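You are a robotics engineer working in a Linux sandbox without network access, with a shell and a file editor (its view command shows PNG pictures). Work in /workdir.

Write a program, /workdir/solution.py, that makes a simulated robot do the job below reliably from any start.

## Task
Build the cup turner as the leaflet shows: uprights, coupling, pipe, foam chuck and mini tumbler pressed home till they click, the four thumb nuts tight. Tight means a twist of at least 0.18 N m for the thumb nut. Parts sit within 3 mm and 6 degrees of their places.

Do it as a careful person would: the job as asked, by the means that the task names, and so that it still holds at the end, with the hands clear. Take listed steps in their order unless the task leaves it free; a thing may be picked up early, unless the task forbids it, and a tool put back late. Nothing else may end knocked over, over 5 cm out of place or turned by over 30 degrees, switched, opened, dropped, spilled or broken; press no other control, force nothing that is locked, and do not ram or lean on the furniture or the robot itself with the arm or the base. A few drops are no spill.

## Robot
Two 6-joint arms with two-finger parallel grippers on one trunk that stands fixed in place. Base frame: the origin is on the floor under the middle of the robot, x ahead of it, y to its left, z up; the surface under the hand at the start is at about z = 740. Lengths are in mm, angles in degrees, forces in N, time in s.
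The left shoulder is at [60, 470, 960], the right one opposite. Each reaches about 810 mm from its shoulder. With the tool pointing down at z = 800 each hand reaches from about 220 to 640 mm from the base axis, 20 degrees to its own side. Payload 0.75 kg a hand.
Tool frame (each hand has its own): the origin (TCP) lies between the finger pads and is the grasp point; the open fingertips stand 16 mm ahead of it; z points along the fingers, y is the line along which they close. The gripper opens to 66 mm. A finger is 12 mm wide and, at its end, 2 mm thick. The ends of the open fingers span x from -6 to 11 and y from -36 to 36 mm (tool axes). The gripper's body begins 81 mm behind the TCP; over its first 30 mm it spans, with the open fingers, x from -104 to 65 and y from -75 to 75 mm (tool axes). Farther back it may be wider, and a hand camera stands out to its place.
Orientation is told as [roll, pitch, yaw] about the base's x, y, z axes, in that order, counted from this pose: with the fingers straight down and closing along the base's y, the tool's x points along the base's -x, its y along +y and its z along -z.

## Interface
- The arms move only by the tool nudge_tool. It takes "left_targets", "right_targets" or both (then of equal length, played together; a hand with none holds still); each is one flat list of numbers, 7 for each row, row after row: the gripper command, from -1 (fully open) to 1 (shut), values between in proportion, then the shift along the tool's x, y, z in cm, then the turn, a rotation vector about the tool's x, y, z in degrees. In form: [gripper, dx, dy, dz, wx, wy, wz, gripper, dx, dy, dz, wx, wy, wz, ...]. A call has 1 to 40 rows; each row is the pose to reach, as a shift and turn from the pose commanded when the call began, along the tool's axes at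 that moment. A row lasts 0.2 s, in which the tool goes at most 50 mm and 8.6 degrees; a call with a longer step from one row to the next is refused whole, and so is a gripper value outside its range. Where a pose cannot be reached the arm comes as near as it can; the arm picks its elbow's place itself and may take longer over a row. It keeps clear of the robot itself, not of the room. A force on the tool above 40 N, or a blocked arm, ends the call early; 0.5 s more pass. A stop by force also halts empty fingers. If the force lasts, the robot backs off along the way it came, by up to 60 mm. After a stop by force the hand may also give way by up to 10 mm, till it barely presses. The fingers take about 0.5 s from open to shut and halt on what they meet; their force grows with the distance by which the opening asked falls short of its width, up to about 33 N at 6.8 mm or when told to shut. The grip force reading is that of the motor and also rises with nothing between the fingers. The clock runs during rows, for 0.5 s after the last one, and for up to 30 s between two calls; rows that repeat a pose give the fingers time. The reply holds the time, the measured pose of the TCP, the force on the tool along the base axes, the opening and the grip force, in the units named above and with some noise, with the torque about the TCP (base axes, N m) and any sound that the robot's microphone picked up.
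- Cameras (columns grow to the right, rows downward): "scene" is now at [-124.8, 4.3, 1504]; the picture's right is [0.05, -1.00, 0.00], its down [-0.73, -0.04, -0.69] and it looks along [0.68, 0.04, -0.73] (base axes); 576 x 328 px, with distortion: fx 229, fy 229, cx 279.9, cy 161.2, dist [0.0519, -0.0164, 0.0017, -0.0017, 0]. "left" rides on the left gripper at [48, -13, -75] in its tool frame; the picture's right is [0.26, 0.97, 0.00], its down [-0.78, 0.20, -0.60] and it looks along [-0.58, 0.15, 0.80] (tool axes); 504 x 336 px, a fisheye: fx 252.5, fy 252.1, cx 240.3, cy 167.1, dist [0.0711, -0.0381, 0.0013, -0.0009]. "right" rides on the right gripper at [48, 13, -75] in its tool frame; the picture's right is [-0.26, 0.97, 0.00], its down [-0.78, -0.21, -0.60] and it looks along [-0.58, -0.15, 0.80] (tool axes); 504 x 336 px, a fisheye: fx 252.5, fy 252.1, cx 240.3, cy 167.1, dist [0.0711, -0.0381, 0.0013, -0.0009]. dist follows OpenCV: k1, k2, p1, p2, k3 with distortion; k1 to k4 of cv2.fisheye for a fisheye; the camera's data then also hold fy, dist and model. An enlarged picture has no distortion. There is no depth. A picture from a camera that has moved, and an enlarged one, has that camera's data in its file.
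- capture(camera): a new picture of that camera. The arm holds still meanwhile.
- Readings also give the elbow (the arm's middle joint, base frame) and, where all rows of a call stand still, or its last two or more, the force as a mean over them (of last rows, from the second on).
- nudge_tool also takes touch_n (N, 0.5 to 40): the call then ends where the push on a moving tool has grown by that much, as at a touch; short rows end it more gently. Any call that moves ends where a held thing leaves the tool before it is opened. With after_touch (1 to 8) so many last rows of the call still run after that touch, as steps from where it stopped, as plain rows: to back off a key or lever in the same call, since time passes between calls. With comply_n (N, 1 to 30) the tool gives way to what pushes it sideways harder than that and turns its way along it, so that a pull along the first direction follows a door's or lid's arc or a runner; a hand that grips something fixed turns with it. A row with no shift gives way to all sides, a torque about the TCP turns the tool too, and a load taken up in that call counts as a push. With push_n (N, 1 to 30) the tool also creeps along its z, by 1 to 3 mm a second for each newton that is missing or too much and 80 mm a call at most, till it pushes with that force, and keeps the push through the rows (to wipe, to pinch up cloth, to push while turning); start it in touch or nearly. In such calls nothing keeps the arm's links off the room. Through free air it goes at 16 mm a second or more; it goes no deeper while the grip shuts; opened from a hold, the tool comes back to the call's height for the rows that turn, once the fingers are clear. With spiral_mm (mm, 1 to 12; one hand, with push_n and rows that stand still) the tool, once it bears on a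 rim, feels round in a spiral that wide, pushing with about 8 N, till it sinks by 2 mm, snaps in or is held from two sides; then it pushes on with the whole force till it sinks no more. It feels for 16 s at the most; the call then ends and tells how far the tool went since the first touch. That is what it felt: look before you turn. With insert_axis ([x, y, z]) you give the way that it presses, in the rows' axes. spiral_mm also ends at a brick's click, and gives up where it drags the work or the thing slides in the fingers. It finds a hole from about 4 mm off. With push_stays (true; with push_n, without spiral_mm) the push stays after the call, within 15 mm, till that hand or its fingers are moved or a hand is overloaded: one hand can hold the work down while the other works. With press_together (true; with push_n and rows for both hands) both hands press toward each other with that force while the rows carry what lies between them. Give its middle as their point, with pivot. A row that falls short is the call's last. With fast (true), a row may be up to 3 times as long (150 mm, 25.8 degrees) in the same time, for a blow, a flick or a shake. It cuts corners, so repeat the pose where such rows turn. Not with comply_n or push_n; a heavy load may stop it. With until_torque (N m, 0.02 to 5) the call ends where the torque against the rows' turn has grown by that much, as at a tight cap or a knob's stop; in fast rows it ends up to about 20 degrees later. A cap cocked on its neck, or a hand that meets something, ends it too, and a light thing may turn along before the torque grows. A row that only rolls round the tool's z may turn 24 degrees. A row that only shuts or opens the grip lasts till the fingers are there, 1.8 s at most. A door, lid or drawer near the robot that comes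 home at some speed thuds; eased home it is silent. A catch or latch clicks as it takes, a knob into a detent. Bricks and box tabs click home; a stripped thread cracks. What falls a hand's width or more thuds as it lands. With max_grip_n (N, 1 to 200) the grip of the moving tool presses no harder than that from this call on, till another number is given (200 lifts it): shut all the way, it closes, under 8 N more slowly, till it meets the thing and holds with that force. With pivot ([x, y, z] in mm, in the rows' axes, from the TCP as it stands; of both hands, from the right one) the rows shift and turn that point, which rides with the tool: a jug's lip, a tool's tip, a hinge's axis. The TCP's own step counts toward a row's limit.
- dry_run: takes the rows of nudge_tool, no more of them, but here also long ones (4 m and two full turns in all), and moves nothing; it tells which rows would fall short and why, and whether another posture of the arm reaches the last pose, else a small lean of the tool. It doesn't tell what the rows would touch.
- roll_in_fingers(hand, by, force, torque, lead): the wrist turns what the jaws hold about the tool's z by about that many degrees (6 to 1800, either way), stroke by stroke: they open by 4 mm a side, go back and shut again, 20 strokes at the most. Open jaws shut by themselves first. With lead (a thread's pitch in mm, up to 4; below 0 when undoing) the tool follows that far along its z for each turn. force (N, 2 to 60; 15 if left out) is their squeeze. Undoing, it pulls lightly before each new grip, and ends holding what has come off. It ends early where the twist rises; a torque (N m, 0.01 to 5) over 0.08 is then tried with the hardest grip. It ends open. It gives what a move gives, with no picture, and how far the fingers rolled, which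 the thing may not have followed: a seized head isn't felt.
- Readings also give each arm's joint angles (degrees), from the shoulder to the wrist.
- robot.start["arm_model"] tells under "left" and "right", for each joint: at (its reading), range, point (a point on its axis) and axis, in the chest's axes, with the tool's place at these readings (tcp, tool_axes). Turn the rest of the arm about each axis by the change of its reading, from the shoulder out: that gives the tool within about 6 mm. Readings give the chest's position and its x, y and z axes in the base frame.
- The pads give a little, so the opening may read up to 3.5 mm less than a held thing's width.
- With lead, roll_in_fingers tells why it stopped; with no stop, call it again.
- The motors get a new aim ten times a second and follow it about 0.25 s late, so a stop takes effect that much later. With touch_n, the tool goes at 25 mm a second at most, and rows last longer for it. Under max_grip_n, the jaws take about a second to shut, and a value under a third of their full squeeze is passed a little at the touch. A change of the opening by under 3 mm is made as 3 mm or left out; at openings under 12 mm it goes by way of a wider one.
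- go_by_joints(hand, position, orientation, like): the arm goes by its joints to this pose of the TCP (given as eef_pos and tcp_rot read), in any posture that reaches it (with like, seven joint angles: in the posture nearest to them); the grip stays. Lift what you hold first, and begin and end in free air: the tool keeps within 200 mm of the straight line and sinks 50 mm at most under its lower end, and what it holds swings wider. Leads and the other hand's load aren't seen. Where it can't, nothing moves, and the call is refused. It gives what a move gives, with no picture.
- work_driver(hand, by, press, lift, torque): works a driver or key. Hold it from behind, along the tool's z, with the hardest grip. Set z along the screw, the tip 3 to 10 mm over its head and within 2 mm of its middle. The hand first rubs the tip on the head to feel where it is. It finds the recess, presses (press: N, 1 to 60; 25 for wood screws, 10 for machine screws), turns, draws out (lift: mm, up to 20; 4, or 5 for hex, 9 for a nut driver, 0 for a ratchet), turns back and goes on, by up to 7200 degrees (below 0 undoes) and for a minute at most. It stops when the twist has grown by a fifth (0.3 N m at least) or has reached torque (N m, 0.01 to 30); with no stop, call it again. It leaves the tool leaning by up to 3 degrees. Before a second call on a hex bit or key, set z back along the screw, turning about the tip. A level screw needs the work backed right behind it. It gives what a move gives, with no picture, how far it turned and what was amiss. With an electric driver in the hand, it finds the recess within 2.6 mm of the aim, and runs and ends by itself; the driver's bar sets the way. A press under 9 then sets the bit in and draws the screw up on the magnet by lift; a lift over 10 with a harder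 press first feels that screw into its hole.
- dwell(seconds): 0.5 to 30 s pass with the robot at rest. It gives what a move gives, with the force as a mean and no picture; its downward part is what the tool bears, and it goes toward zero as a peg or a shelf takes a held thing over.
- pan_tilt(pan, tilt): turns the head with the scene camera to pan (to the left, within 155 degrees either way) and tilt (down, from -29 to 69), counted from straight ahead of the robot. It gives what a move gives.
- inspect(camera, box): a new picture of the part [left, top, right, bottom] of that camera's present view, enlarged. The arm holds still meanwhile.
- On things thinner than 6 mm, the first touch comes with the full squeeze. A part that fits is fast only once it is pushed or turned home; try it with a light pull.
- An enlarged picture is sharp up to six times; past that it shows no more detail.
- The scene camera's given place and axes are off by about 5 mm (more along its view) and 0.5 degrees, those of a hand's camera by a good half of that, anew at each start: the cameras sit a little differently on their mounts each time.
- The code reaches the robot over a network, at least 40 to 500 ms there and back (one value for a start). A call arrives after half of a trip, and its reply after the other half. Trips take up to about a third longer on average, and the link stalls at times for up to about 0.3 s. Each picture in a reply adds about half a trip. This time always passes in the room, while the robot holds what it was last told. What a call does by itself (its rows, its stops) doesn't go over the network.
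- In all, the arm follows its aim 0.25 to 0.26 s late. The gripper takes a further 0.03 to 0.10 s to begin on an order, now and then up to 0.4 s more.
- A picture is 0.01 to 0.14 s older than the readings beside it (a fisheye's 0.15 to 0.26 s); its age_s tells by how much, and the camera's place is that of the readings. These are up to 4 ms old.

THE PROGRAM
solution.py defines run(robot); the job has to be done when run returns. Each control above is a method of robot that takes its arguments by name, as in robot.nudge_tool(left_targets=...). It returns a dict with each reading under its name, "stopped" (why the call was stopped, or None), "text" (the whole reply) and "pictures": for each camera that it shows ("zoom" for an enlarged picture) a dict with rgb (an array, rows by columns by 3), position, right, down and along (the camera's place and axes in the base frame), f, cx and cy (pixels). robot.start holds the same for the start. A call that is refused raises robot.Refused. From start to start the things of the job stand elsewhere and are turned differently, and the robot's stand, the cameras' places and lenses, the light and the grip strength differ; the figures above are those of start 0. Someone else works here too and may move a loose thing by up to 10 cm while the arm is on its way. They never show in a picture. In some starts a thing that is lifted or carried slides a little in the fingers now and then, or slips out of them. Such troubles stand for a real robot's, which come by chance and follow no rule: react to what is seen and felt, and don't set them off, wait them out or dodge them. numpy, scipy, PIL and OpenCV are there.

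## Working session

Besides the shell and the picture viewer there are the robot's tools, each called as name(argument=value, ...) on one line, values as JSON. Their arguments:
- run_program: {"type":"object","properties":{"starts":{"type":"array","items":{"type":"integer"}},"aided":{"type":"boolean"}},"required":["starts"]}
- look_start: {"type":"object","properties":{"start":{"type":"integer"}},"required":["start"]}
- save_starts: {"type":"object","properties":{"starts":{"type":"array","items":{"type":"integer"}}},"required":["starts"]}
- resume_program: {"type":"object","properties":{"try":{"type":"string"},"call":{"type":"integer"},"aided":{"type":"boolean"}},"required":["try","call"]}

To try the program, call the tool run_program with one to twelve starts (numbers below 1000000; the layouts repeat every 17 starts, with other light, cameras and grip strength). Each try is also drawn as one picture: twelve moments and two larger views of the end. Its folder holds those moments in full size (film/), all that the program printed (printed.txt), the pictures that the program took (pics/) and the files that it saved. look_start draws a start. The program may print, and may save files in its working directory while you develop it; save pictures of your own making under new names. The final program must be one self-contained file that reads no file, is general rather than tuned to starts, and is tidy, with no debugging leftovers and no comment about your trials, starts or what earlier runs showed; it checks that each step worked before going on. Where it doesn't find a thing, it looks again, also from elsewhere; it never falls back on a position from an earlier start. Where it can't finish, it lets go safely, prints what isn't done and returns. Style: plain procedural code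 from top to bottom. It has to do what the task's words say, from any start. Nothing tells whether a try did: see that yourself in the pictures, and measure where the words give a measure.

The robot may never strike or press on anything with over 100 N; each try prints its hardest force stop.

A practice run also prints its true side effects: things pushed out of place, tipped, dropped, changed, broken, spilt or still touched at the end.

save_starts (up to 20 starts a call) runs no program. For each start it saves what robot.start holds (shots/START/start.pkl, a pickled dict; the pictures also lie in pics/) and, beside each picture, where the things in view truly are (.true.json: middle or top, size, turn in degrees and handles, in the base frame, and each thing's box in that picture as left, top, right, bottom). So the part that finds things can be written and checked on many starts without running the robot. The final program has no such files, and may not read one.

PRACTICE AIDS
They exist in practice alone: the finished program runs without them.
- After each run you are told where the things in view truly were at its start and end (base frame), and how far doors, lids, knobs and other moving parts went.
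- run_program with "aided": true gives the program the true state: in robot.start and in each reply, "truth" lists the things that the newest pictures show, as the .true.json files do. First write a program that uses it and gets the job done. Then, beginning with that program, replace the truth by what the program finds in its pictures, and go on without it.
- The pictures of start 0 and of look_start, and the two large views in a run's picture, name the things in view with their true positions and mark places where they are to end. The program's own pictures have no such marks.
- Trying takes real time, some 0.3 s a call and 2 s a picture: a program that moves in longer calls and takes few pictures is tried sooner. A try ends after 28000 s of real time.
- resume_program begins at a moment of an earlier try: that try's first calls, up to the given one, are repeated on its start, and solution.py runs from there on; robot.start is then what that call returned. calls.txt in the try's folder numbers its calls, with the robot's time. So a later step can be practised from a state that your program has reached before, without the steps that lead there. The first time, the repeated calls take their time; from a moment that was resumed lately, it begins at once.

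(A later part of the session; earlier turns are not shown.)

```bash
cd /workdir; cat src/m_run.py; cat src/l_fit.py
```

```text
# ---------------------------------------------------------------- the job

def new_seat(kind, place, depth, way=DOWNWARD, click=False, play=0.7, short=0.8, lean=0.0, beside=0.0):
    """Where a part goes on the base. It goes in along a way for some depth, with some play, and is let go a little short.
    A lean holds its far end up meanwhile. What may catch on its way down comes down beside the mouth."""
    return dict(kind=kind, place=place, depth=depth, way=way, click=click, play=play, short=short, lean=lean, beside=beside, shunned=[])


def clamped(x, clamp, height, stud):
    """The seats of a clamp, its washers and its nuts."""
    return ([new_seat(clamp, shift(x, 0, AXIS_Z), stud)]
            + [new_seat("washer", shift(x, s * STUD_Y, AXIS_Z + height), stud - height, short=4) for s in SIDES]
            + [new_seat("thumb nut", shift(x, s * STUD_Y, AXIS_Z + height + 3), stud - height - 3, short=6, beside=8) for s in SIDES])


SEATS = [
    *[new_seat("cord peg", shift(PEG_X, s * PEG_Y, 6.7), BASE_TOP - 6.7) for s in SIDES],
    new_seat("drip pan", shift(PAN_X, 0, BASE_TOP), 4, play=1),
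    new_seat("motor upright", shift(MOTOR_X, 0, BASE_TOP), TENON, click=True),
    new_seat("pipe upright", shift(PIPE_X, 0, BASE_TOP), TENON, click=True),
    new_seat("motor", shift(MOTOR_X - 11, 0, AXIS_Z) @ LYING, 25),
    *clamped(MOTOR_X, "motor clamp", 36, 53),
    new_seat("coupling", shift(-107, 0, AXIS_Z - 0.7) @ LYING, 13, ENDWISE, True),
    new_seat("pipe", shift(-87, 0, AXIS_Z - 0.7) @ LYING, 13, ENDWISE, True, lean=2),
    *clamped(PIPE_X, "pipe clamp", 22, 39),
    new_seat("foam chuck", shift(68.5, 0, AXIS_Z) @ LYING, 30, ENDWISE, True, 1),
    new_seat("tumbler", shift(35.5, 0, AXIS_Z) @ LYING, 77, ENDWISE, True, 1),
]


def survey():
    world["things"].clear()
    survey_table()
    calibrate()
    survey_parts()


def draw_back(hand):
    """Takes the strain off an arm. Unless it has a part in its fingers, it lets go and leaves what it is close to."""
    arm = arms[hand]
    stay(hand, relaxed=True)
    if arm["held"] and arm["held"]["kind"] != "base":
        with contextlib.suppress(Lost):
            check_hold(hand)
            arm["held"].pop("stopover", None)
            arm["held"]["lost"] = False
            return
    if arm["held"] or arm["opening"] > max(33 * (1 - arm["grip"]) + 1.5, 4):
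        let_go(hand)
    elif arm_gaps(hand, joints(hand)[None], arm["opening"], standing_things()).min() < 8:
        glide(hand, tool_pose(hand) @ shift(0, 0, -25), 60)


def regroup():
    """After a setback: frees the hands and looks for what is lost."""
    for hand in HANDS:
        with contextlib.suppress(Setback):
            draw_back(hand)
    if any(thing["lost"] for thing in world["things"]) or not any(arm["held"] for arm in arms.values()):
        for hand in HANDS:
            park(hand)
    if any(thing["lost"] for thing in world["things"]) and len(world["table shade"]) > 2:
        for kind in TRAYS:
            check_tray(the(kind))
        find_lost()


def persist(step, *arguments, tries=12):
    for attempt in range(tries):
        try:
            if attempt:
                regroup()
            return step(*arguments)
        except Setback as setback:
            print(f"Setback: {setback}.")
    raise Setback(f"it failed {tries} times")


def next_step(seats):
    """Fills the first of the seats. A place of the base from which that proves out of reach is shunned from then on."""
    thing = spare(seats[0])
    if "seat" not in thing and (seats[0]["shunned"] or not holder_of(thing)):
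        move_base(seats)
    try:
        mount(seats[0])
    except OutOfReach:
        seats[0]["shunned"].append(the("base")["pose"][:2, 3])
        raise
    the("base")["misses"].clear()


def run(robot):
    undone = list(SEATS)
    try:
        wake(robot)
        persist(survey, tries=4)
        while undone:
            persist(next_step, undone)
            undone.pop(0)
    except (Setback, robot.Refused) as reason:
        print(f"Giving up, as {reason}.")
    for step, hand in itertools.product((draw_back, put_away, park), HANDS):
        with contextlib.suppress(Setback, robot.Refused):
            step(hand)
    if undone or clicks_owed() > 0:
        print("Not done:", ", ".join(seat["kind"] for seat in undone) or "a push fit has not clicked")
    else:
        print("The cup turner is built.")


# ---------------------------------------------------------------- fitting parts

AXIS_Z = BASE_TOP + AXIS_HEIGHT
DOWNWARD, ENDWISE = -Z, -X
HOLDING_DOWN, TIGHT = 20.0, 0.33
BRACING_SPOTS = {"left": [(MOTOR_X, 0, AXIS_Z + 36), (-151, 52, BASE_TOP), (-151, -52, BASE_TOP)],
                 "right": [(x, s * 52, BASE_TOP) for x in (90, 120, 146) for s in SIDES]}


def seat_pose(seat):
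    return the("base")["pose"] @ seat["place"]


def seat_way(seat):
    return the("base")["pose"][:3, :3] @ seat["way"]


def seated(thing, seat):
    """Of the poses in which a thing sits in its seat, the one nearest to its own."""
    options = seat_pose(seat) @ symmetries(seat["kind"])
    best = options[norm(to_vector(options @ inverse(thing["pose"]))[:, 3:]).argmin()]
    if SYMMETRY.get(seat["kind"], 1) > 2:
        return pose(aligning(thing["pose"][:3, 2], best[:3, 2])[:3, :3] @ thing["pose"][:3, :3], best[:3, 3])
    return best


def way_out_of(seat):
    return -(seat["depth"] + 2.5 - seat["short"]) * seat_way(seat) + 14 * Z


def entered(thing, seat):
    """Whether a thing is past the mouth of its seat."""
    miss, way = step_between(thing["pose"], seated(thing, seat), np.zeros(3)), seat_way(seat)
    return -8 < miss[:3] @ way < seat["depth"] - 1 and norm(np.cross(miss[:3], way)) < 4 and norm(miss[3:]) < 10


def clicks_owed():
    """How many of the push fits on the base have not clicked, or have popped out since."""
    return sum(part["seat"]["click"] for part in mounted()) - world["clicks"] + world["pops"]


def look_at_seat(hand, seat):
    """Tells how the held thing stands to its seat, and whether it was seen. For long things the scene camera helps."""
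    points = np.r_[held_outline(hand), around(seat_pose(seat)[:3, 3] - seat["depth"] * seat_way(seat), 50)]
    views = [snap(hand, points)]
    put(the("base"), fit_base(views[0]))
    if MODELS[seat["kind"]]["radius"] > 50:
        view = snap("scene", np.r_[points, outline_of(MODELS["base"], the("base")["pose"], 0)])
        views.append(dict(view, camera=the("base")["pose"] @ inverse(fit_base(view)) @ view["camera"]))
    return fit_held(hand, views)


def back_out(hand, seat, goal):
    """Draws the held thing clear of its seat. A nut is turned back first, in case its thread has caught."""
    if seat["kind"] == "thumb nut":
        roll(hand, -min(50, arms[hand]["read"][5] + 162), 0)
    glide(hand, shift(-(seat["depth"] + 6 + seat["beside"]) * seat_way(seat)) @ goal, 40)


def line_up(hand, seat):
    """Brings the held thing to the mouth of its seat; gives the tool's pose at the seat and the tool's point that leads."""
    thing = arms[hand]["held"]
    inside, taken = entered(thing, seat), thing["in hand"]
    for attempt in range(4):
        check_hold(hand)
        if not look_at_seat(hand, seat) and not inside and "doubted" not in thing:
            thing.update(doubted=True, grip=dict(thing["grip"], firm=False))
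            raise Setback(f"the {thing['kind']} is not seen in the fingers")
        way, askew = seat_way(seat), turn(the("base")["pose"][:3, 1], -seat["lean"], seat_pose(seat)[:3, 3])
        goal = askew @ seated(thing, seat) @ inverse(thing["in hand"])
        mouth, lead = shift(-(seat["depth"] + 2.5) * way) @ goal, apply(inverse(goal), seat_pose(seat)[:3, 3])
        miss = step_between(tool_pose(hand), mouth, lead)
        if has_slid(thing, taken) and np.isinf(tool_costs(hand, goal[None], [present_grip(thing)], way_out_of(seat), standing_things())[0]):
            raise Setback(f"the {thing['kind']} has slid in the fingers")
        if inside or norm(np.cross(miss[:3], way)) < 1.5 * seat["play"] and abs(miss[:3] @ way) < 3 and norm(miss[3:]) < 2:
            break
        if seat["beside"] and miss[:3] @ way > 2.5:
            if attempt:
                back_out(hand, seat, goal)
            glide(hand, shift(seat["beside"] * the("base")["pose"][:3, 0]) @ mouth, 40)
        elif norm(miss[:2]) > 5 or norm(miss[3:]) > 5:
            glide(hand, shift(8 * Z) @ mouth, 60)
        settle(hand, mouth, lead, way, seat["play"], 1.8)
    return goal, lead


def push_through(hand, path, lead, force, helper):
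    """Goes through rows of joint angles while the leading point pushes with a force. A helping hand pushes back."""
    aims = aims_for(hand, path)[0] + strain(hand, lead, force)
    aims = {hand: np.vstack([aims, aims[-1]])}
    if helper and force.any():
        aims[helper] = [arms[helper]["braced aim"] + strain(helper, TIP, -0.65 * force)]
    send(aims)


def work_in(hand, seat, goal, lead, helper):
    """Goes along the seat's way in short steps till the part is down or clicks. Where it is held up, it pushes harder,
    and at the mouth it feels round. Gives the distance left."""
    way, force, stuck, held = seat_way(seat), 0, False, arms[hand]["held"]
    end, most = (-8, 28) if seat["click"] else (seat["short"], 8)
    left = step_between(tool_pose(hand), goal, lead)[:3] @ way
    while left > end and force <= most and -arms[hand]["force"] @ way < 33 and clicks_owed() > -bool(held):
        stride = 2.5 if stuck else 10 if 13 < left < seat["depth"] - 5 and force <= 4 else 5
        target = shift(-max(left - stride, min(end - 3, left - 2)) * way) @ goal
        push_through(hand, paced(hand, straight_line(hand, tool_pose(hand), target), 30), lead, force * way, helper)
        before, left = left, step_between(tool_pose(hand), goal, lead)[:3] @ way
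        stuck = before - left < 0.3 * stride
        force += 4 * stuck
        if stuck and held and left > max(seat["depth"] - 5, end) and force <= 16:
            ring = np.c_[arc((0, 0), min(1 + force / 4, 4), 0, 396, 12), np.zeros(12)] @ aligning(Z, way)[:3, :3].T
            push_through(hand, joints_for(hand, shift(np.r_[ring, [0 * way]] + (1 - left) * way) @ goal), lead, force * way, helper)
            left = step_between(tool_pose(hand), goal, lead)[:3] @ way
        if helper and norm(tool_pose(helper)[:3, 3] - arms[helper]["braced at"]) > 9:
            break
    send({hand: [resting_aim(hand, joints(hand))] * 2 for hand in (hand, helper or hand)})
    return left


def regrip(hand, height):
    """Opens the fingers, turns them back by whole flats of the nut and grips it anew at a height.
    The hand then bears down on it, so that the base does not turn along."""
    stay(hand, relaxed=True)
    roll(hand, -60 * ((arms[hand]["read"][5] + 165) // 60), 41)
    for _ in range(3):
        rise = height - tool_pose(hand)[2, 3]
        if abs(rise) > 2.5:
            glide(hand, shift(rise * Z) @ tool_pose(hand), 30)
    arms[hand]["grip"] = 1.0
    send({hand: [arms[hand]["aim"]] * 3 + [push_aim(hand, TIP, -8 * Z)]})


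def tighten(hand):
    """Turns the nut on in short steps for as long as it resists; tells whether the wrist came to bear enough twist."""
    for step in range(7):
        roll(hand, np.clip(100 * (TIGHT + arms[hand]["twist"]), 4, 10), 0, 4)
        twist = -arms[hand]["twist"]
        if twist > TIGHT or step > 2 and twist < 0.12:
            break
    stay(hand, relaxed=True)
    if 0.12 <= twist < 0.85 * TIGHT:
        raise Setback("the thumb nut resists, but does not get tight")
    return twist > 0.12


def screw_on(hand, height):
    """Runs the gripped nut down in strokes of the wrist. Where it resists, it is gripped anew and tightened.
    The base creeps along with the hand meanwhile."""
    arm, offset = arms[hand], the("base")["pose"][:2, 3] - tool_pose(hand)[:2, 3]
    down = roll(hand, min(20, 160 - arm["read"][5]), 0, 6, until_torque=0.1)
    for _ in range(16):
        if arm["opening"] < 20:
            raise Setback("the fingers have lost the thumb nut")
        if down or arm["read"][5] > 100:
            regrip(hand, height)
        put(the("base"), pose(the("base")["pose"][:3, :3], np.r_[tool_pose(hand)[:2, 3] + offset, the("base")["pose"][2, 3]]))
        if down and tighten(hand):
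            return
        down = roll(hand, 150 - arm["read"][5], 0, until_torque=0.1)
    raise Setback("the thumb nut does not get tight")


def poise(hand, spots, way, beside):
    """Brings shut fingers before one of some spots of the build, the first if it can, clear of the other arm in some postures.
    Gives the tool's pose with its tip on the spot."""
    tools = shift(apply(the("base")["pose"], spots))[:, None] @ leaning_tools() @ shift(-TIP)
    costs = (np.minimum(np.arange(len(spots)), 1)[:, None] + (angle_between(tools[..., :3, 2], -Z) / 30) ** 2 + 4 * np.abs(tools[..., 2, 1])).ravel()
    tools = tools.reshape(-1, 4, 4)
    q = joints_for(hand, shift(-7 * way) @ tools)
    k = np.flatnonzero(np.minimum(joint_room(q), joint_room(joints_for(hand, shift(-12 * way) @ tools @ shift(0, 0, -STANDOFF)))) > 4)
    room = np.min([(arm_gaps(hand, q[k], 0, standing_things(), None, 25, posture) / np.r_[LEEWAY, [8] * 7]).min(1, initial=3)
                   for posture in beside], 0) if len(k) else [0]
    if max(room) < 0.9:
        raise OutOfReach(f"the {hand} hand finds no place to press on")
    tool = tools[k[np.argmin(costs[k] + np.abs(q[k] - joints(hand)).max(1) / 200 + 6 / np.maximum(room, 1e-3))]]
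    arms[hand]["gripped"] = 0
    set_opening(hand, 1.5)
    travel(hand, shift(-12 * way) @ tool @ shift(0, 0, -STANDOFF))
    glide(hand, shift(-12 * way) @ tool, 60)
    return tool


def hold_down(hand, beside):
    glide(hand, shift(-2 * Z) @ poise(hand, BRACING_SPOTS[hand], -Z, beside), 30, False)
    for share in (0.4, 1):
        send({hand: [push_aim(hand, TIP, -share * HOLDING_DOWN * Z)] * 2})
    arms[hand].update({"braced aim": arms[hand]["aim"], "braced at": tool_pose(hand)[:3, 3]})


def nearer_hand(point):
    return min(HANDS, key=lambda hand: norm((point - SHOULDERS[hand])[:2]))


def press_home(part):
    """Looks how far a push fit is in, and presses with the fingertips on what stands out farthest over it."""
    seat, fit = part["seat"], look_in_seat(part, part["seat"])
    if fit["score"] > 0.27 and entered(fit, seat):
        attach(part, fit["pose"])
    way, spots = seat_way(seat), []
    for aside in (0 * Y, 31 * Y, -31 * Y) if seat["way"] is DOWNWARD else (0 * Z, 9 * Z):
        line = seat["place"][:3, 3] + aside - np.outer(np.arange(260, 0, -0.5), seat["way"])
        spots.append(line[np.argmax(gaps(apply(the("base")["pose"], line), 0, mounted(), 2, False) < 0)])
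    hand = nearer_hand(apply(the("base")["pose"], spots[0]))
    helper = other(hand) if seat["way"] is ENDWISE else None
    make_room(hand)
    tool = poise(hand, spots, way, [joints(other(hand))])
    if helper:
        hold_down(helper, [joints(hand), joints_for(hand, tool)])
    work_in(hand, dict(seat, depth=0), shift(min(seat["depth"] / 3, 12) * way) @ tool, TIP, helper)
    if clicks_owed() <= 0:
        attach(part, seated(part, seat))
    glide(hand, shift(-12 * way) @ tool, 50)
    withdraw(hand)
    if helper:
        withdraw(helper)


def attach(thing, T):
    thing["on base"] = inverse(the("base")["pose"]) @ T
    put(the("base"), the("base")["pose"])


def fit_part(thing, seat):
    """Brings a thing into its seat and lets go; a nut is screwed tight first."""
    hand, tool = bring(thing, {"pose": shift(-seat["short"] * seat_way(seat)) @ seat_pose(seat), "way out": way_out_of(seat)})
    before = shift(way_out_of(seat)) @ tool
    if not entered(thing, seat):
        travel(hand, before)
    helper = other(hand) if seat["way"] is ENDWISE else None
    if helper:
        hold_down(helper, joints_for(hand, np.array([tool, before])))
    goal, lead = line_up(hand, seat)
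    left = work_in(hand, seat, goal, lead, helper)
    check_hold(hand)
    clicked = clicks_owed() < 0
    if not clicked and left > max(seat["short"] + 5, 0.4 * seat["depth"]):
        thing["failed"].append(goal)
        back_out(hand, seat, goal)
        raise Setback(f"the {thing['kind']} did not go in")
    arms[hand]["held"] = None
    thing.update(seat=seat, slack=thing["kind"] == "thumb nut")
    attach(thing, shift(-max(left, 3) * seat_way(seat) * (seat["click"] and not clicked)) @ seated(thing, seat))
    if thing["slack"]:
        screw_on(hand, seat_pose(seat)[2, 3] + 8 + FINGER_TIP)
        thing["slack"] = False
    let_go(hand)
    if helper:
        withdraw(helper)


def look_in_seat(thing, seat):
    """Fits a thing that was let go in its seat: from where the hand is and, if it isn't seen there, from two more sides."""
    model, way, sights, best = MODELS[thing["kind"]], seat_way(seat), [], dict(NO_FIT, pose=thing["pose"])
    hand = min(HANDS, key=lambda hand: norm(tool_pose(hand)[:3, 3] - middle_of(thing)))
    for again in range(3):
        if again or norm(tool_pose(hand)[:3, 3] - middle_of(thing)) > model["radius"] + 90:
            hand = nearer_hand(middle_of(thing))
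            make_room(hand)
            T, q = viewpoints(hand, middle_of(thing), 170 + model["radius"], 25)
            along = (T @ arms[hand]["mount"])[:, :3, 2]
            novelty = np.min([np.minimum(angle_between(along, sight), 40) for sight in [way, *sights]], 0)
            travel(hand, T[np.argmax(novelty - np.abs(q - joints(hand)).max(1) / 10)])
        view = snap(hand, outline_of(model, thing["pose"], 40))
        sights.append(view["camera"][:3, 2])
        put(the("base"), fit_base(view))
        doubt = doubt_of((0.7, 0.7, 2.5), (2, 2, 20 if thing["kind"] == "thumb nut" else 2), aligning(Z, way))
        fit = fit_near([aimed_at(view, thing)], model, seated(thing, seat), doubt)
        miss = step_between(seated(fit, seat), fit["pose"], model["middle"])
        if fit["score"] > 0.27 and miss[:3] @ way > -2.6 and norm(np.cross(miss[:3], way)) < 2.6 and norm(miss[3:]) < 5:
            return dict(fit, pose=shift(-(miss[:3] @ way) * way) @ fit["pose"], sits=True)
        best = max(best, fit, key=merit)
    return dict(best, sits=False)


def spare(seat):
    """The part for a seat: the one that is there or in a hand already, else the one that has given the least trouble."""
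    parts = [thing for thing in world["things"] if thing["kind"] == seat["kind"] and thing.get("seat", seat) is seat]
    return min(parts, key=lambda part: ("seat" not in part, not holder_of(part), part["lost"], len(part["misses"]) + part["cornered"]))


def mount(seat):
    """Fits the part of a seat and checks it. If it is not home, it is left to be taken again."""
    thing = spare(seat)
    for needed in (thing, the("base")):
        if needed["lost"]:
            raise Setback(f"the {needed['kind']} was not found")
    if "on base" not in thing:
        fit_part(thing, seat)
    for part in [thing] * seat["click"] + [part for part in mounted() if part["seat"]["click"] and world["pops"]][:3]:
        if clicks_owed() > 0:
            press_home(part)
    if seat["click"] and clicks_owed() <= 0:
        attach(thing, seated(thing, seat))
        return
    fit = look_in_seat(thing, seat)
    if fit["sits"] and not seat["click"] and not thing["slack"]:
        attach(thing, fit["pose"])
        return
    del thing["on base"]
    threaded = thing["kind"] == "thumb nut" and entered(fit, seat)
    thing.update({"pose": fit["pose"], "doubt": doubt_of(2, 2), "way out": -(seat["depth"] + 6) * seat_way(seat) * (not threaded)})
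    raise Setback(f"the {thing['kind']} is not home") if fit["score"] > 0.27 else missed(thing)
```

```bash
cd /workdir; cat src/i_grips.py; cat src/g_look.py
```

```text
# ---------------------------------------------------------------- choosing grips

STANDOFF = 45.0
LEEWAY = 0.6 + 0.25 * GRIPPER[:, 3]


def grips_at(point, closing, width, depth, best, spread=180, firm=True, cost=0.0, pad=FINGER_X):
    """Grips that close along an axis at a point, with the fingertips some depth past it. They come from the best
    direction or up to spread degrees beside it; only firm ones will do for fitting the part."""
    grips = []
    for angle, side in itertools.product(range(-min(spread, 165), spread + 1, 15), SIDES):
        ahead = spin(closing, angle) @ best
        R = np.c_[np.cross(side * closing, ahead), side * closing, ahead]
        grips.append(dict(tool=pose(R, point - R @ [pad, 0, FINGER_TIP - depth]), width=width, firm=firm, slack=0, cost=cost + abs(angle) / 60))
    return grips


def clamp_grips(half, height, beside):
    return (grips_at((0, 0, height - 5), X, 2 * half, 3, -Z, 60)
            + grips_at((0, beside, height / 2), X, 2 * half, 4, -Z, firm=False)
            + [grip for y in (beside, 42) for grip in grips_at((0, y, height / 2), Z, height, 4, -Y, 135, False)])


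def upright_grips(half, groove):
    """Across its thickness or, for when it lies flat, at a corner beside the groove, where it swings upright as it is lifted."""
    corners = [dict(grip, swings=True) for s in SIDES
               for grip in grips_at((s * (half - 3), 24.7 + groove / 2, AXIS_HEIGHT - 3), Y, 50.6 - groove, 3, -unit(s * X + Z), 45, False, 1)]
    return grips_at((0, 0, 57), X, 2 * half, 3, -Z, 45) + grips_at((0, 28, 39), X, 2 * half, 4, -Y, firm=False) + corners


def rod_grips(radius, places, depth, spread=45, **options):
    """Grips across a round part. Those from which the hand's camera faces its open end are better."""
    return [dict(grip, cost=grip["cost"] + 0.3 * k + 3 * (grip["tool"][2, 0] < 0))
            for k, z in enumerate(places) for grip in grips_at((0, 0, z), Y, 2 * radius, depth, X, spread, **options)]


GRIPS = {
    "base": [grip for x, s, (beside, deep) in itertools.product((PIPE_X, MOTOR_X), SIDES, ((0, 11), (-4, 7), (4, 7)))
             for grip in grips_at((x + beside, s * 47.7, BASE_TOP - deep), Y, 34.6, 0, -Z, 45, cost=abs(x) / 4.5 + abs(beside) / 2)]
            + grips_at((-150.7, 0, BASE_TOP - 10), X, 18.6, 2, -Z, 45, cost=28),
    "cord peg": grips_at((0, 0, 60), Y, 8, 8, -Z, 90) + grips_at((0, 0, 50), Y, 8, 2.5, X, 15, False, 1),
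    "drip pan": grips_at((0, 0, 11), Y, 56, 2, -Z, 45) + grips_at((0, 0, 8), Y, 56, 2, Z, 45, False)
                + grips_at((42, 0, 9), Y, 56, 2, -X, 90, False),
    "motor upright": upright_grips(16, 14.1),
    "pipe upright": upright_grips(10, 11.2),
    "motor": grips_at((-14, 0, 11), Z, 22, 5, X, 45) + rod_grips(25, [11], 6, 180, firm=False),
    "motor clamp": clamp_grips(16, 36, 34),
    "pipe clamp": clamp_grips(10, 22, 24),
    "washer": grips_at((0, 0, 1.5), Y, 16.4, 3.5, -Z, 15) + grips_at((0, 0, 1.5), Y, 16.4, 0.3, -Z, 0, cost=2),
    "thumb nut": grips_at((0, 0, 12), Y, 27, 9, -Z, 0, pad=0) + grips_at((0, 0, 12), Y, 27, 3, -Z, firm=False)
                 + grips_at((0, 0, 12), X, 31, 3, -Z, firm=False, cost=1) + grips_at((0, 0, 2), X, 16, 2.2, Z, 60, False, 1),
    "coupling": rod_grips(9, [12], 5) + rod_grips(7.5, [28], 3.5) + rod_grips(9, [12], 3, 180, firm=False),
    "pipe": rod_grips(13.3, [10], 6) + rod_grips(10.7, [122, 140, 100, 45, 174], 6, firm=False),
    "foam chuck": rod_grips(22, [22], 7) + rod_grips(22, [20], 5, 180, firm=False),
    "tumbler": rod_grips(27, [56, 41], 7) + rod_grips(27, [63, 19], 5, 180, firm=False),
}


# Where along a part two hands can meet to hand it over.
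DIVIDES = {"cord peg": (35, 25), "pipe": (92, 66), "thumb nut": (5.6,)}


def symmetries(kind):
    count = SYMMETRY.get(kind, 1)
    turns = turn(Z, np.arange(count) * 360 / count)
    return np.r_[turns, turns @ turn(X, 180, MODELS[kind]["middle"])] if kind in ("cord peg", "washer") else turns


def open_width(grip):
    return min(grip["width"] + 14, 66)


def fits_part(kind, grip):
    """Whether the open gripper can come to a grip without meeting the part itself."""
    centres = apply(grip["tool"] @ shift(np.outer([0, 10, 20, 35], -Z)), gripper_points(open_width(grip)))
    return (distance(MODELS[kind], centres) - GRIPPER[:, 3] > 0.5 * LEEWAY).all()


GRIPS = {kind: [grip for grip in grips if fits_part(kind, grip)] for kind, grips in GRIPS.items()}


def new_grips(thing):
    """The grips to choose from. Each time that none of them would do, they may come a little closer to all limits."""
    return [dict(grip, slack=min(thing["cornered"], 2)) for grip in GRIPS[thing["kind"]]]


def present_grip(thing):
    """The grip as it has turned out. As it is there already, it may come a little closer to all limits than a new one."""
    return dict(thing["grip"], tool=inverse(thing["in hand"]), slack=2)


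def tool_costs(hand, tools, grips, way_out, things, divide=None):
    """How awkward it is for a hand to come to the tool pose of each grip and leave by a way, or the reverse; infinite where it can't.
    Where two hands meet, each keeps to its side of y = divide."""
    openings, slack = np.repeat([(open_width(grip), grip["slack"]) for grip in grips], len(tools) // len(grips), 0).T
    costs = np.zeros(len(tools)) if divide is not None else (angle_between(tools[:, :3, 2], -Z) / 40) ** 2
    room, leeway = np.full(len(tools), 20.0), np.full(len(tools), 4.0)
    checks = [(0, 0), (STANDOFF, 0), (0, 1), (10, 0), (25, 0), (0, 0.01), (0, 0.25), (0, 0.6)]
    k = np.arange(len(tools))
    for back, out in checks:
        if len(k):
            room[k] = np.minimum(room[k], joint_room(joints_for(hand, shift(out * way_out) @ tools[k] @ shift(0, 0, -back))) + slack[k])
            k = k[room[k] > 0]
    for back, out in checks:
        points = GRIPPER[:, :3] + GRIPPER[:, 4:] * Y * (openings[k, None, None] - 10 * bool(out))
        centres = apply(shift(out * way_out) @ tools[k] @ shift(0, 0, -back), points)
        gap = gaps(centres, GRIPPER[:, 3], things, 20)
        if divide is not None:
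            gap = np.minimum(gap, np.sign(SHOULDERS[hand][1]) * (centres[..., 1] - divide) - GRIPPER[:, 3])
        leeway[k] = np.minimum(leeway[k], ((gap + slack[k, None]) / LEEWAY).min(1, initial=4))
        k = k[leeway[k] > 0.9]
    costs[k] += 4 / leeway[k] - 1 + 12 / (room[k] + 3)
    return np.where(np.isin(np.arange(len(tools)), k), costs, np.inf)


def grip_costs(hand, thing, grips, place):
    """For each grip, the least cost of it with the thing at a place, and the tool's pose for that. Poses that have failed are shunned."""
    tools = place["pose"] @ symmetries(thing["kind"]) @ np.array([grip["tool"] for grip in grips])[:, None]
    flat = tools.reshape(-1, 4, 4)
    costs = tool_costs(hand, flat, grips, place["way out"], standing_things(thing), place.get("divide"))
    for failed in thing["failed"]:
        costs += 6 * (norm(to_vector(inverse(failed) @ flat)) < 25)
    costs = (costs + np.abs(joints_for(hand, flat) - joints(hand)).max(1) / 300).reshape(tools.shape[:2])
    return costs.min(1) + [grip["cost"] / 2 for grip in grips], tools[np.arange(len(grips)), costs.argmin(1)]


def free_spots(thing):
    """Level places on the table or the base with room for a thing: for both hands, for each, and some more of each sort."""
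    base, size = the("base"), np.sort(MODELS[thing["kind"]]["high"] - MODELS[thing["kind"]]["low"])[-1] / 2
    grid = np.array(list(itertools.product(np.arange(world["front"] + size + 20, 700, 12), np.arange(-500, 600, 12), [world["table"]])))
    if size < 20:
        grid = np.r_[grid, apply(base["pose"], list(itertools.product(range(-100, 150, 8), (-53, 53), [BASE_TOP])))]
    things = standing_things(thing)
    ring = np.c_[arc((0, 0), size + 2, 0, 330, 12), np.full(12, 7.5)]
    grid = grid[gaps(grid[:, None] + np.r_[ring, ring * [0.5, 0.5, 1]], 0, things, 10).min(1) > 3]
    heights = np.array([30, 60, 100, 140.0])
    room = gaps(grid[:, None] + heights[:, None] * Z, 0.5 * heights + 5, things, 20).min(1)
    reaches = np.array([norm((grid - SHOULDERS[hand])[:, :2]) for hand in HANDS]).T
    spots = []
    for limits in ((550, 570), (430, 2000), (2000, 430), (540, 660), (680, 540)) * 3 * bool(len(grid)):
        crowding = np.sum([norm(grid - spot) < 30 for spot in spots], 0)
        spots.append(grid[np.argmin(np.maximum(reaches - limits, 0).max(1) - np.minimum(0.5 * room, 4 * room) + 1e3 * crowding + 0.02 * reaches.sum(1))])
    return spots


def stopovers(thing):
    """Places where a thing can change grips, in lots of rising effort: in the air between the hands, or set down."""
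    kind, model = thing["kind"], MODELS[thing["kind"]]
    if kind in DIVIDES and (kind != "thumb nut" or thing["pose"][2, 2] < 0.9):
        yield [{"pose": shift(world["front"] + inward, 0, world["table"] + 200) @ turn(X, a) @ shift(0, 0, -z), "way out": 10 * Z,
                "divide": 0, "cost": 3 - inward / 30} for inward in (90, 40, -10) for a in (90, -90) for z in DIVIDES[kind]]
    spots = free_spots(thing)
    safe = [spot for spot in spots if spot[2] < world["table"] + 1 and spot[0] > world["front"] + 60]
    for rests, some in ((RESTS[kind][:1], spots[:5]), (RESTS[kind][:1], spots[5:]), (RESTS[kind][1:3], safe[:3])):
        lot = []
        for spot, R in itertools.product(some, rest_orientations(kind, 30, rests)):
            low = apply(R, model["hull"] - model["middle"])[:, 2].min() - 3 * (kind == "washer")
            lot.append(dict(pose=shift(spot - low * Z) @ R @ shift(-model["middle"]), cost=1, **{"way out": 25 * Z}))
        yield lot


def lying_place(thing):
    return thing.get("stopover") or {"pose": thing["pose"], "way out": thing.get("way out", 25 * Z)}


def easiest_grip(thing):
    """The hand, the grip and the tool's pose with which a thing is best taken where it lies, or None."""
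    grips = new_grips(thing)
    costs, tools = zip(*[grip_costs(hand, thing, grips, lying_place(thing)) for hand in HANDS])
    h, g = np.unravel_index(np.argmin(costs), np.shape(costs))
    return (HANDS[h], grips[g], tools[h][g]) if np.isfinite(costs[h][g]) else None


def plan(thing, seat):
    """The next leg of the best way to bring a thing to its seat: a hand, its grip, and the place and tool pose
    at which that hand takes the thing or, if it holds it already, to which it brings it."""
    holder = holder_of(thing)
    grips = new_grips(thing) + ([present_grip(thing)] if holder else [])
    unfit = np.where([grip["firm"] for grip in grips], 0, np.inf)
    here, places, costs, tools = lying_place(thing), [], [], []
    for lot in itertools.chain([[here, seat]], stopovers(thing)):
        for place in lot:
            options = [grip_costs(hand, thing, grips, place) for hand in HANDS]
            places.append(place), costs.append([option[0] for option in options]), tools.append([option[1] for option in options])
        reach = np.array(costs)
        bring = np.full(reach.shape, np.inf)
        bring[1] = reach[1] + unfit
        for _ in range(4):
            take = (reach + bring.min(0))[..., :len(GRIPS[thing["kind"]])]
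            for k, place in enumerate(places[2:], 2):
                onward = take[k].min(1)
                bring[k] = reach[k] + 6 + place["cost"] + (onward[::-1, None] if "divide" in place else onward.min())
        if holder and "divide" not in here:
            h = HANDS.index(holder)
            k = bring[:, h, -1].argmin()
            if np.isfinite(bring[k, h, -1]):
                return holder, grips[-1], places[k], tools[k][h][-1]
        else:
            take[0, [hand == holder for hand in HANDS]] = np.inf
            h, g = np.unravel_index(take[0].argmin(), take[0].shape)
            if np.isfinite(take[0, h, g]):
                return HANDS[h], grips[g], here, tools[0][h][g]
    thing["cornered"] += 1
    raise OutOfReach(f"no grip on the {thing['kind']} leads to its place")


# ---------------------------------------------------------------- finding things

# Colours against the table's: log red / green, log blue / green and log brightness, as middle and spread.
WOOD, PLAIN = ((0.28, -0.23, -0.2), (0.13, 0.13, 0.5)), (0.11, 0.06)
COLOURS = {
    "leaflet": ((*PLAIN, 0.3), (0.06, 0.06, 0.15)), "base": ((0.2, -0.15, 0.12), (0.1, 0.13, 0.3)),
    "left tray": ((0.09, 0.11, -0.56), (0.06, 0.09, 0.28)), "right tray": ((0.1, 0.1, -0.42), (0.06, 0.08, 0.28)),
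    "motor upright": WOOD, "pipe upright": WOOD, "motor clamp": WOOD, "pipe clamp": WOOD,
    "cord peg": ((0.33, 0.03, -0.75), (0.14, 0.09, 0.35)), "drip pan": ((-0.26, 0.55, -0.4), (0.17, 0.2, 0.5)),
    "motor": ((0.07, 0, -0.45), (0.07, 0.07, 0.42)), "washer": ((*PLAIN, 0.1), (0.05, 0.05, 0.3)),
    "thumb nut": ((0.85, 0.08, -0.4), (0.33, 0.16, 0.5)), "coupling": ((0.33, -0.35, -0.55), (0.13, 0.22, 0.4)),
    "pipe": ((*PLAIN, 0.2), (0.05, 0.05, 0.25)), "foam chuck": ((-0.22, -0.68, -0.3), (0.17, 0.25, 0.5)),
    "tumbler": ((0.5, 0.31, -0.1), (0.26, 0.16, 0.45)), "table": ((0, 0, -0.1), (0.05, 0.06, 0.4)),
}


NO_FIT = dict(score=0.0, surprise=0.0)


def shades(rgb):
    level = np.log(rgb + 8)
    return np.stack([level[..., 0] - level[..., 1], level[..., 2] - level[..., 1], level.mean(-1)], -1)


def likeness(view, kind):
    """How much each pixel has the colour of a kind of thing. Each time that one was not found, more colours will do."""
    middle, spread = COLOURS[kind] * np.array([[1], [1 + 0.3 * min(world["unfound"].count(kind), 3)]])
    return np.exp(-0.5 * norm((shades(view["rgb"]) - world["table shade"][view["name"]] - middle) / spread) ** 3 / 1.7).astype(np.float32)


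def snap(camera, points):
    """A view of the part of a camera's picture that holds the points."""
    lens = world["lenses"][camera]
    eye = world["scene"] if camera == "scene" else tool_pose(camera) @ arms[camera]["mount"]
    local = apply(inverse(eye), points)
    angle = np.radians(np.minimum(angle_between(local, Z), 60))[:, None]
    pixels = unit(local[:, :2]) * lens["f"] * (np.tan(angle) if camera == "scene" else angle * (1 + 0.05 * angle ** 2))
    size = np.array(lens["rgb"].shape[1::-1])
    low, high = (np.clip(corner + [lens["cx"], lens["cy"]], 0, size) for corner in (pixels.min(0), pixels.max(0)))
    shape = size / size[1] if camera == "scene" else np.ones(2)
    half = shape * np.clip(((high - low) / shape).max() / 2 + 3, size[1] / 11, size[1] / 2)
    centre = np.clip((low + high) / 2, half, size - half)
    reply = listen(world["robot"].inspect(camera=camera, box=[int(v) for v in np.r_[centre - half, centre + half]]))
    return dict(prepare(reply["pictures"]["zoom"], eye), name=camera)


def around(point, radius):
    return point + radius * np.r_[np.eye(3), -np.eye(3)]


def outline_of(model, T, slack):
    return np.vstack([around(point, slack) for point in apply(T, model["corners"])])


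def aimed_at(view, *targets):
    """The view with what may stand between the camera and its targets: the grippers and the other things, tubes as if solid."""
    covers = []
    for hand in HANDS:
        if hand == view["name"] or in_view(view, PALM, tool_pose(hand)) or in_view(view, FINGERS[0], tool_pose(hand)):
            covers += [(fingers(arms[hand]["opening"]), tool_pose(hand), 0.8)] + [(PALM, tool_pose(hand), 3)] * (hand != view["name"])
    for thing in world["things"]:
        if thing["pose"] is not None and not any(thing is target for target in targets) and in_view(view, MODELS[thing["kind"]], thing["pose"]):
            model = MODELS[thing["kind"]]
            covers.append((dict(model, pieces=model["pieces"][:1]) if thing["kind"] in ("pipe", "tumbler") else model, thing["pose"], -0.9))
    return dict(view, covers=covers)


def in_view(view, model, T):
    pixels = project(view, apply(T, model["corners"]))
    return np.all(pixels.max(0) > 0) and np.all(pixels.min(0) < view["size"])


def shade_around(view, thing):
    """The table's shades in a ring round a thing."""
    ring = apply(thing["pose"], np.c_[arc((0, 0), 1, 0, 357, 120) * (MODELS[thing["kind"]]["high"][:2] * 1.2 + 30), np.zeros(120)])
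    for model, place, _ in aimed_at(view)["covers"]:
        ring = ring[~hidden_by(model, place, ring, view["camera"][:3, 3], 2)]
    pixels = project(view, ring)
    column, row = pixels[in_picture(view, pixels)].astype(int).T
    return shades(view["rgb"][row, column])


def silhouette(view, model, T):
    mask, points = np.zeros(view["size"][::-1], np.uint8), apply(T, model["hull"])
    pixels = np.clip(project(view, points), -3000, 3000)[apply(inverse(view["camera"]), points)[:, 2] > 20]
    return cv2.fillConvexPoly(mask, cv2.convexHull(np.round(pixels).astype(np.int32)), 1) if len(pixels) else mask


def reach_of(doubt):
    """How far off a thing may be."""
    return 2.5 * np.sqrt(np.linalg.eigvalsh(doubt[:3, :3])[-1])


def fit_near(views, model, T, doubt):
    """The best fit of a model that is within its doubt of pose T."""
    reach, middle, starts = reach_of(doubt), apply(T, model["middle"]), [T]
    for view in views:
        steps = np.random.default_rng(0).multivariate_normal(np.zeros(6), doubt, 12)
        sight = middle - view["camera"][:3, 3]
        steps[:, :3] = np.outer(steps[:, :3] @ unit(sight), unit(sight))
        change = (np.radians(norm(steps[:, 3:])) + norm(steps[:, :3]) / norm(sight)).mean() * model["radius"] * view["f"] / norm(sight)
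        tries = [T, *moved(T, middle, np.stack([steps, -steps])[:, :int(change / 1.5)].reshape(-1, 6))] if change > 3 else [T]
        hits = [hit for guess in tries for hit in best_shifts(view, model, guess, reach, blur=2.5)]
        starts += [start for _, start in sorted(hits, key=lambda hit: -hit[0])[:4 // len(views)]]
    best = max((refine(views, model, T, doubt, start) for start in starts), key=merit)
    return max(best, refine(views, model, T, doubt, best["pose"], (6, 5, 4, 3, 2, 1.3, 1, 1)), key=merit)


def merit(fit):
    return fit["score"] - 0.004 * fit["surprise"] + 0.4 * fit.get("overlap", 0)


def mounted():
    return [thing for thing in world["things"] if "on base" in thing]


def model_of(thing):
    """A thing's model; that of the base takes in all that is on it, and so does that of a tray till the survey is over."""
    if thing["kind"] != "base":
        return (STOCKED if thing["kind"] in TRAYS and not world["surveyed"] else MODELS)[thing["kind"]]
    return dict(group([(MODELS["base"], np.eye(4))] + [(MODELS[part["kind"]], part["on base"]) for part in mounted()]), coloured=MODELS["base"])


def put(thing, T):
    """Notes where a thing is, or with None that this is not known."""
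    thing["pose"] = T
    for part in mounted() if thing["kind"] == "base" else []:
        part["pose"] = None if T is None else T @ part["on base"]


def rest_orientations(kind, step, rests):
    """The ways a kind of thing can lie, at headings some degrees apart."""
    found = []
    for up in rests:
        turns = SYMMETRY.get(kind, 1) if up[:2] == (0, 0) else 1
        headings = FACING[kind] + np.arange(-35, 36, step) if kind in FACING else np.arange(0, 360 / turns, step) if turns < ROUND else [0]
        found += [turn(Z, a) @ aligning(np.array(up, float), Z) for a in headings]
    return found


def let_down(kind, T, way):
    """Pose T, slid along a way till the thing lies on top of the build, or on the base, a tray or the table."""
    model = MODELS[kind]
    supports = [thing for thing in standing_things() if kind not in ("base", "leaflet", *TRAYS)]
    foot = np.r_[apply(T, model["middle"])[:2], apply(T, model["hull"])[:, 2].min()]
    offsets = np.outer(world["table"] + np.arange(150, -0.1, -0.5) - foot[2], way / way[2])
    build = [thing for thing in supports if "on base" in thing]
    met = offsets[gaps(foot + offsets, 0, build, 2, False) < 0]
    if len(met) and gaps(apply(T, SKINS[kind]) + met[0] + 1.5 * Z, 0, build, 2, False).min() > 0:
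        return shift(met[0]) @ T
    grounds = [thing for thing in supports if thing["kind"] in ("base", *TRAYS)]
    touching = gaps(apply(T, SKINS[kind]) + offsets[-61:, None], 0, grounds, 2, False).min(1) < 0.1
    return shift(offsets[touching.argmax() - 61 if touching.any() else -1]) @ T


def with_colour(fit, view, model, tint):
    """A fit, also judged by how well its outline parts the tinted pixels from the rest."""
    inside = silhouette(view, model.get("coloured", model), fit["pose"])
    rim = cv2.dilate(inside, np.ones((2 * int(0.1 * np.sqrt(inside.sum())) + 3,) * 2)) - inside
    within, without = ((tint * mask).sum() / (mask.sum() + 1) for mask in (inside, rim))
    return dict(fit, score=fit["score"] * min(1, 0.5 + 1.5 * within), overlap=within - without)


def search(view, thing, spot, reach, *fits):
    """The best fit of a thing lying in any way near a spot, or of the fits given. The best is also tried end for end.
    An upturned pan shows only edges that an upright one has too, so it has to fit much better."""
    kind, model, view, tint = thing["kind"], model_of(thing), aimed_at(view, thing), unexplained(view, thing)
    per_mm = view["f"] / apply(inverse(view["camera"]), spot)[2]
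    tinted = dict(view, edges=view["edges"] * np.maximum(cv2.dilate(tint, np.ones((7, 7))), 0.4 * (kind in FACING))[..., None], blurred={}, covers=())
    step, blur = np.clip(600 / model["radius"], 5, 15), max(2, round(0.035 * model["radius"] * per_mm))
    hits, fits = [], [with_colour(fit, view, model, tint) for fit in fits]
    for R in rest_orientations(kind, step, RESTS[kind] + LEANS.get(kind, [])):
        T = let_down(kind, shift(spot) @ R @ shift(-MODELS[kind]["middle"]), unit(spot - view["camera"][:3, 3]))
        hits += best_shifts(tinted, model, T, reach, 1, blur)
    tilt = np.clip(400 / model["radius"] - 2, 0.3, 12)
    starts = [T for _, T in sorted(hits, key=lambda hit: -hit[0])[:12]]
    for _ in range(2):
        for T in starts:
            T = let_down(kind, T, unit(apply(T, MODELS[kind]["middle"]) - view["camera"][:3, 3]))
            fit = refine([view], model, T, doubt_of((8, 8, 3), (tilt, tilt, step)), None, (7, 5, 4, 3, 2, 1.5, 1, 1))
            fit["surprise"] += 65 * (kind == "drip pan" and T[2, 2] < -0.5)
            fits.append(with_colour(fit, view, model, tint))
        starts = [turn(Z, 180, apply(fit["pose"], MODELS[kind]["middle"])) @ fit["pose"] for fit in sorted(fits, key=merit)[-1:]]
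    return max(fits, key=merit, default=NO_FIT)


def unexplained(view, thing):
    """Which pixels have a thing's colour and belong to nothing else of a like colour."""
    tint = likeness(view, thing["kind"])
    for s in SIDES if view["name"] in HANDS else ():
        finger = dict(hull=finger_section(s, 0) + finger_section(s, 72))
        tint *= 1 - silhouette(view, finger, tool_pose(view["name"]) @ shift(0, s * arms[view["name"]]["opening"] / 2, 0))
    for known in standing_things(thing):
        (ours, our_spread), (theirs, their_spread) = COLOURS[thing["kind"]], COLOURS[known["kind"]]
        alike = norm(np.subtract(ours, theirs) / np.add(our_spread, their_spread)) < 1.5
        if known["kind"] not in TRAYS and (alike or "on base" not in known):
            mask = cv2.dilate(silhouette(view, MODELS[known["kind"]], known["pose"]), np.ones((3, 3)))
            tint[mask > 0] *= 0.5 if known["kind"] == "base" and thing["kind"] not in TRAYS else 0
    return tint


def table_views():
    """Views of the whole table. Their novelty is high near edges that were not there at the end of the survey."""
    views = [snap("scene", np.array([(x, y + s * 270, world["table"]) for x in (world["front"] + 20, world["front"] + 560) for s in SIDES]))
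             for y in (440, 0, -440)]
    for view, earlier in zip(views, world["surveyed"]):
        fresh = (norm(view["edges"]) > 0.6) & (cv2.dilate(norm(earlier["edges"]), np.ones((5, 5))) < 0.3)
        view["novelty"] = 0.12 + np.minimum(15 * cv2.GaussianBlur(fresh.astype(np.float32), (0, 0), 4), 1)
    return views


def colour_spots(views, thing):
    """Places on the table where a thing's colour gathers, the likeliest first."""
    model, cell = MODELS[thing["kind"]], 3.0
    grid = np.stack(np.meshgrid(np.arange(0, 620 if thing["kind"] == "leaflet" else 520, cell) + world["front"], np.arange(-1300, 0, cell) + world["wall"],
                                [world["table"] + (model["middle"][2] if len(RESTS[thing["kind"]]) == 1 else 15)], indexing="ij"), -1)[:, :, 0]
    tint = np.zeros(grid.shape[:2], np.float32)
    for view in views:
        pixels = project(view, grid)
        tint = np.maximum(tint, sample(unexplained(view, thing) * view.get("novelty", 1), pixels) * in_picture(view, pixels))
    width = 0.4 * model["radius"] / cell
    tint = cv2.GaussianBlur(tint, (0, 0), width) - 0.7 * cv2.GaussianBlur(tint, (0, 0), 3 * width)
    peaks = (tint >= cv2.dilate(tint, np.ones((2 * int(width) + 7,) * 2))) & (tint > 0.25 * tint.max())
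    return grid[peaks][np.argsort(-tint[peaks])]


def misses_near(thing, point):
    """How often a thing was not there when a hand came for it near a point."""
    return sum(norm((point - miss)[:2]) < 25 for miss in thing["misses"])


def best_find(thing, views, first=()):
    """The best fit of a thing at some first spots, and at those that have its colour in some views.
    A doubtful fit far from its spot may be cut off by the picture's rim, so it gets a picture of its own."""
    radius, best = MODELS[thing["kind"]]["radius"], NO_FIT
    for spot in [*first, *colour_spots(views, thing)[:6]]:
        for _ in range(2):
            fit = search(snap(views[0]["name"], around(spot, radius + 30)), thing, spot, 0.4 * radius + 15)
            if not fit["score"]:
                break
            aimed, spot = spot, apply(fit["pose"], MODELS[thing["kind"]]["middle"])
            sight = np.r_[unit(spot - views[0]["camera"][:3, 3]), 0, 0, 0]
            fit["doubt"] = fit["doubt"] + 12 ** 2 * np.outer(sight, sight)
            fit["surprise"] += 40 * (misses_near(thing, spot) // 2) * (thing["kind"] in GRIPS and thing["kind"] != "base")
            best = max(best, fit, key=merit)
            if merit(best) > 0.7:
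                return best
            if norm(spot - aimed) < 45:
                break
    return best


def hand_views(point):
    """Views from the free hands: of a point, and then of the rest of the table."""
    for place in [point, *([world["front"] + 170, y, world["table"]] for y in (130, -130, 400, -400))]:
        hand = HANDS[int(place[1] < 0)]
        if arms[hand]["held"]:
            continue
        with contextlib.suppress(Setback):
            T, q = viewpoints(hand, place, 330, 50)
            travel(hand, T[np.argmin(angle_between((T @ arms[hand]["mount"])[:, :3, 2], -Z) + np.abs(q - joints(hand)).max(1) / 10)], 40)
            yield snap(hand, around(place, 300))
            park(hand)


def find(thing, views, also=(), convincing=lambda fit: fit["score"] >= 0.3):
    """Looks over the whole table for a thing; as long as it is in doubt, also in further views."""
    last = thing["pose"]
    put(thing, None)
    best = best_find(thing, views, [] if last is None else [apply(let_down(thing["kind"], last, -Z), MODELS[thing["kind"]]["middle"])])
    for view in also if merit(best) < 0.5 else ():
        best = max(best, best_find(thing, [view]), key=merit)
        if merit(best) > 0.55:
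            break
    if not convincing(best):
        put(thing, last)
        world["unfound"].append(thing["kind"])
        raise Lost(f"the {thing['kind']} was not found", thing)
    put(thing, best["pose"])
    thing.update(doubt=best["doubt"] + doubt_of((3, 3, 2), 1), sure=False, lost=False)
```

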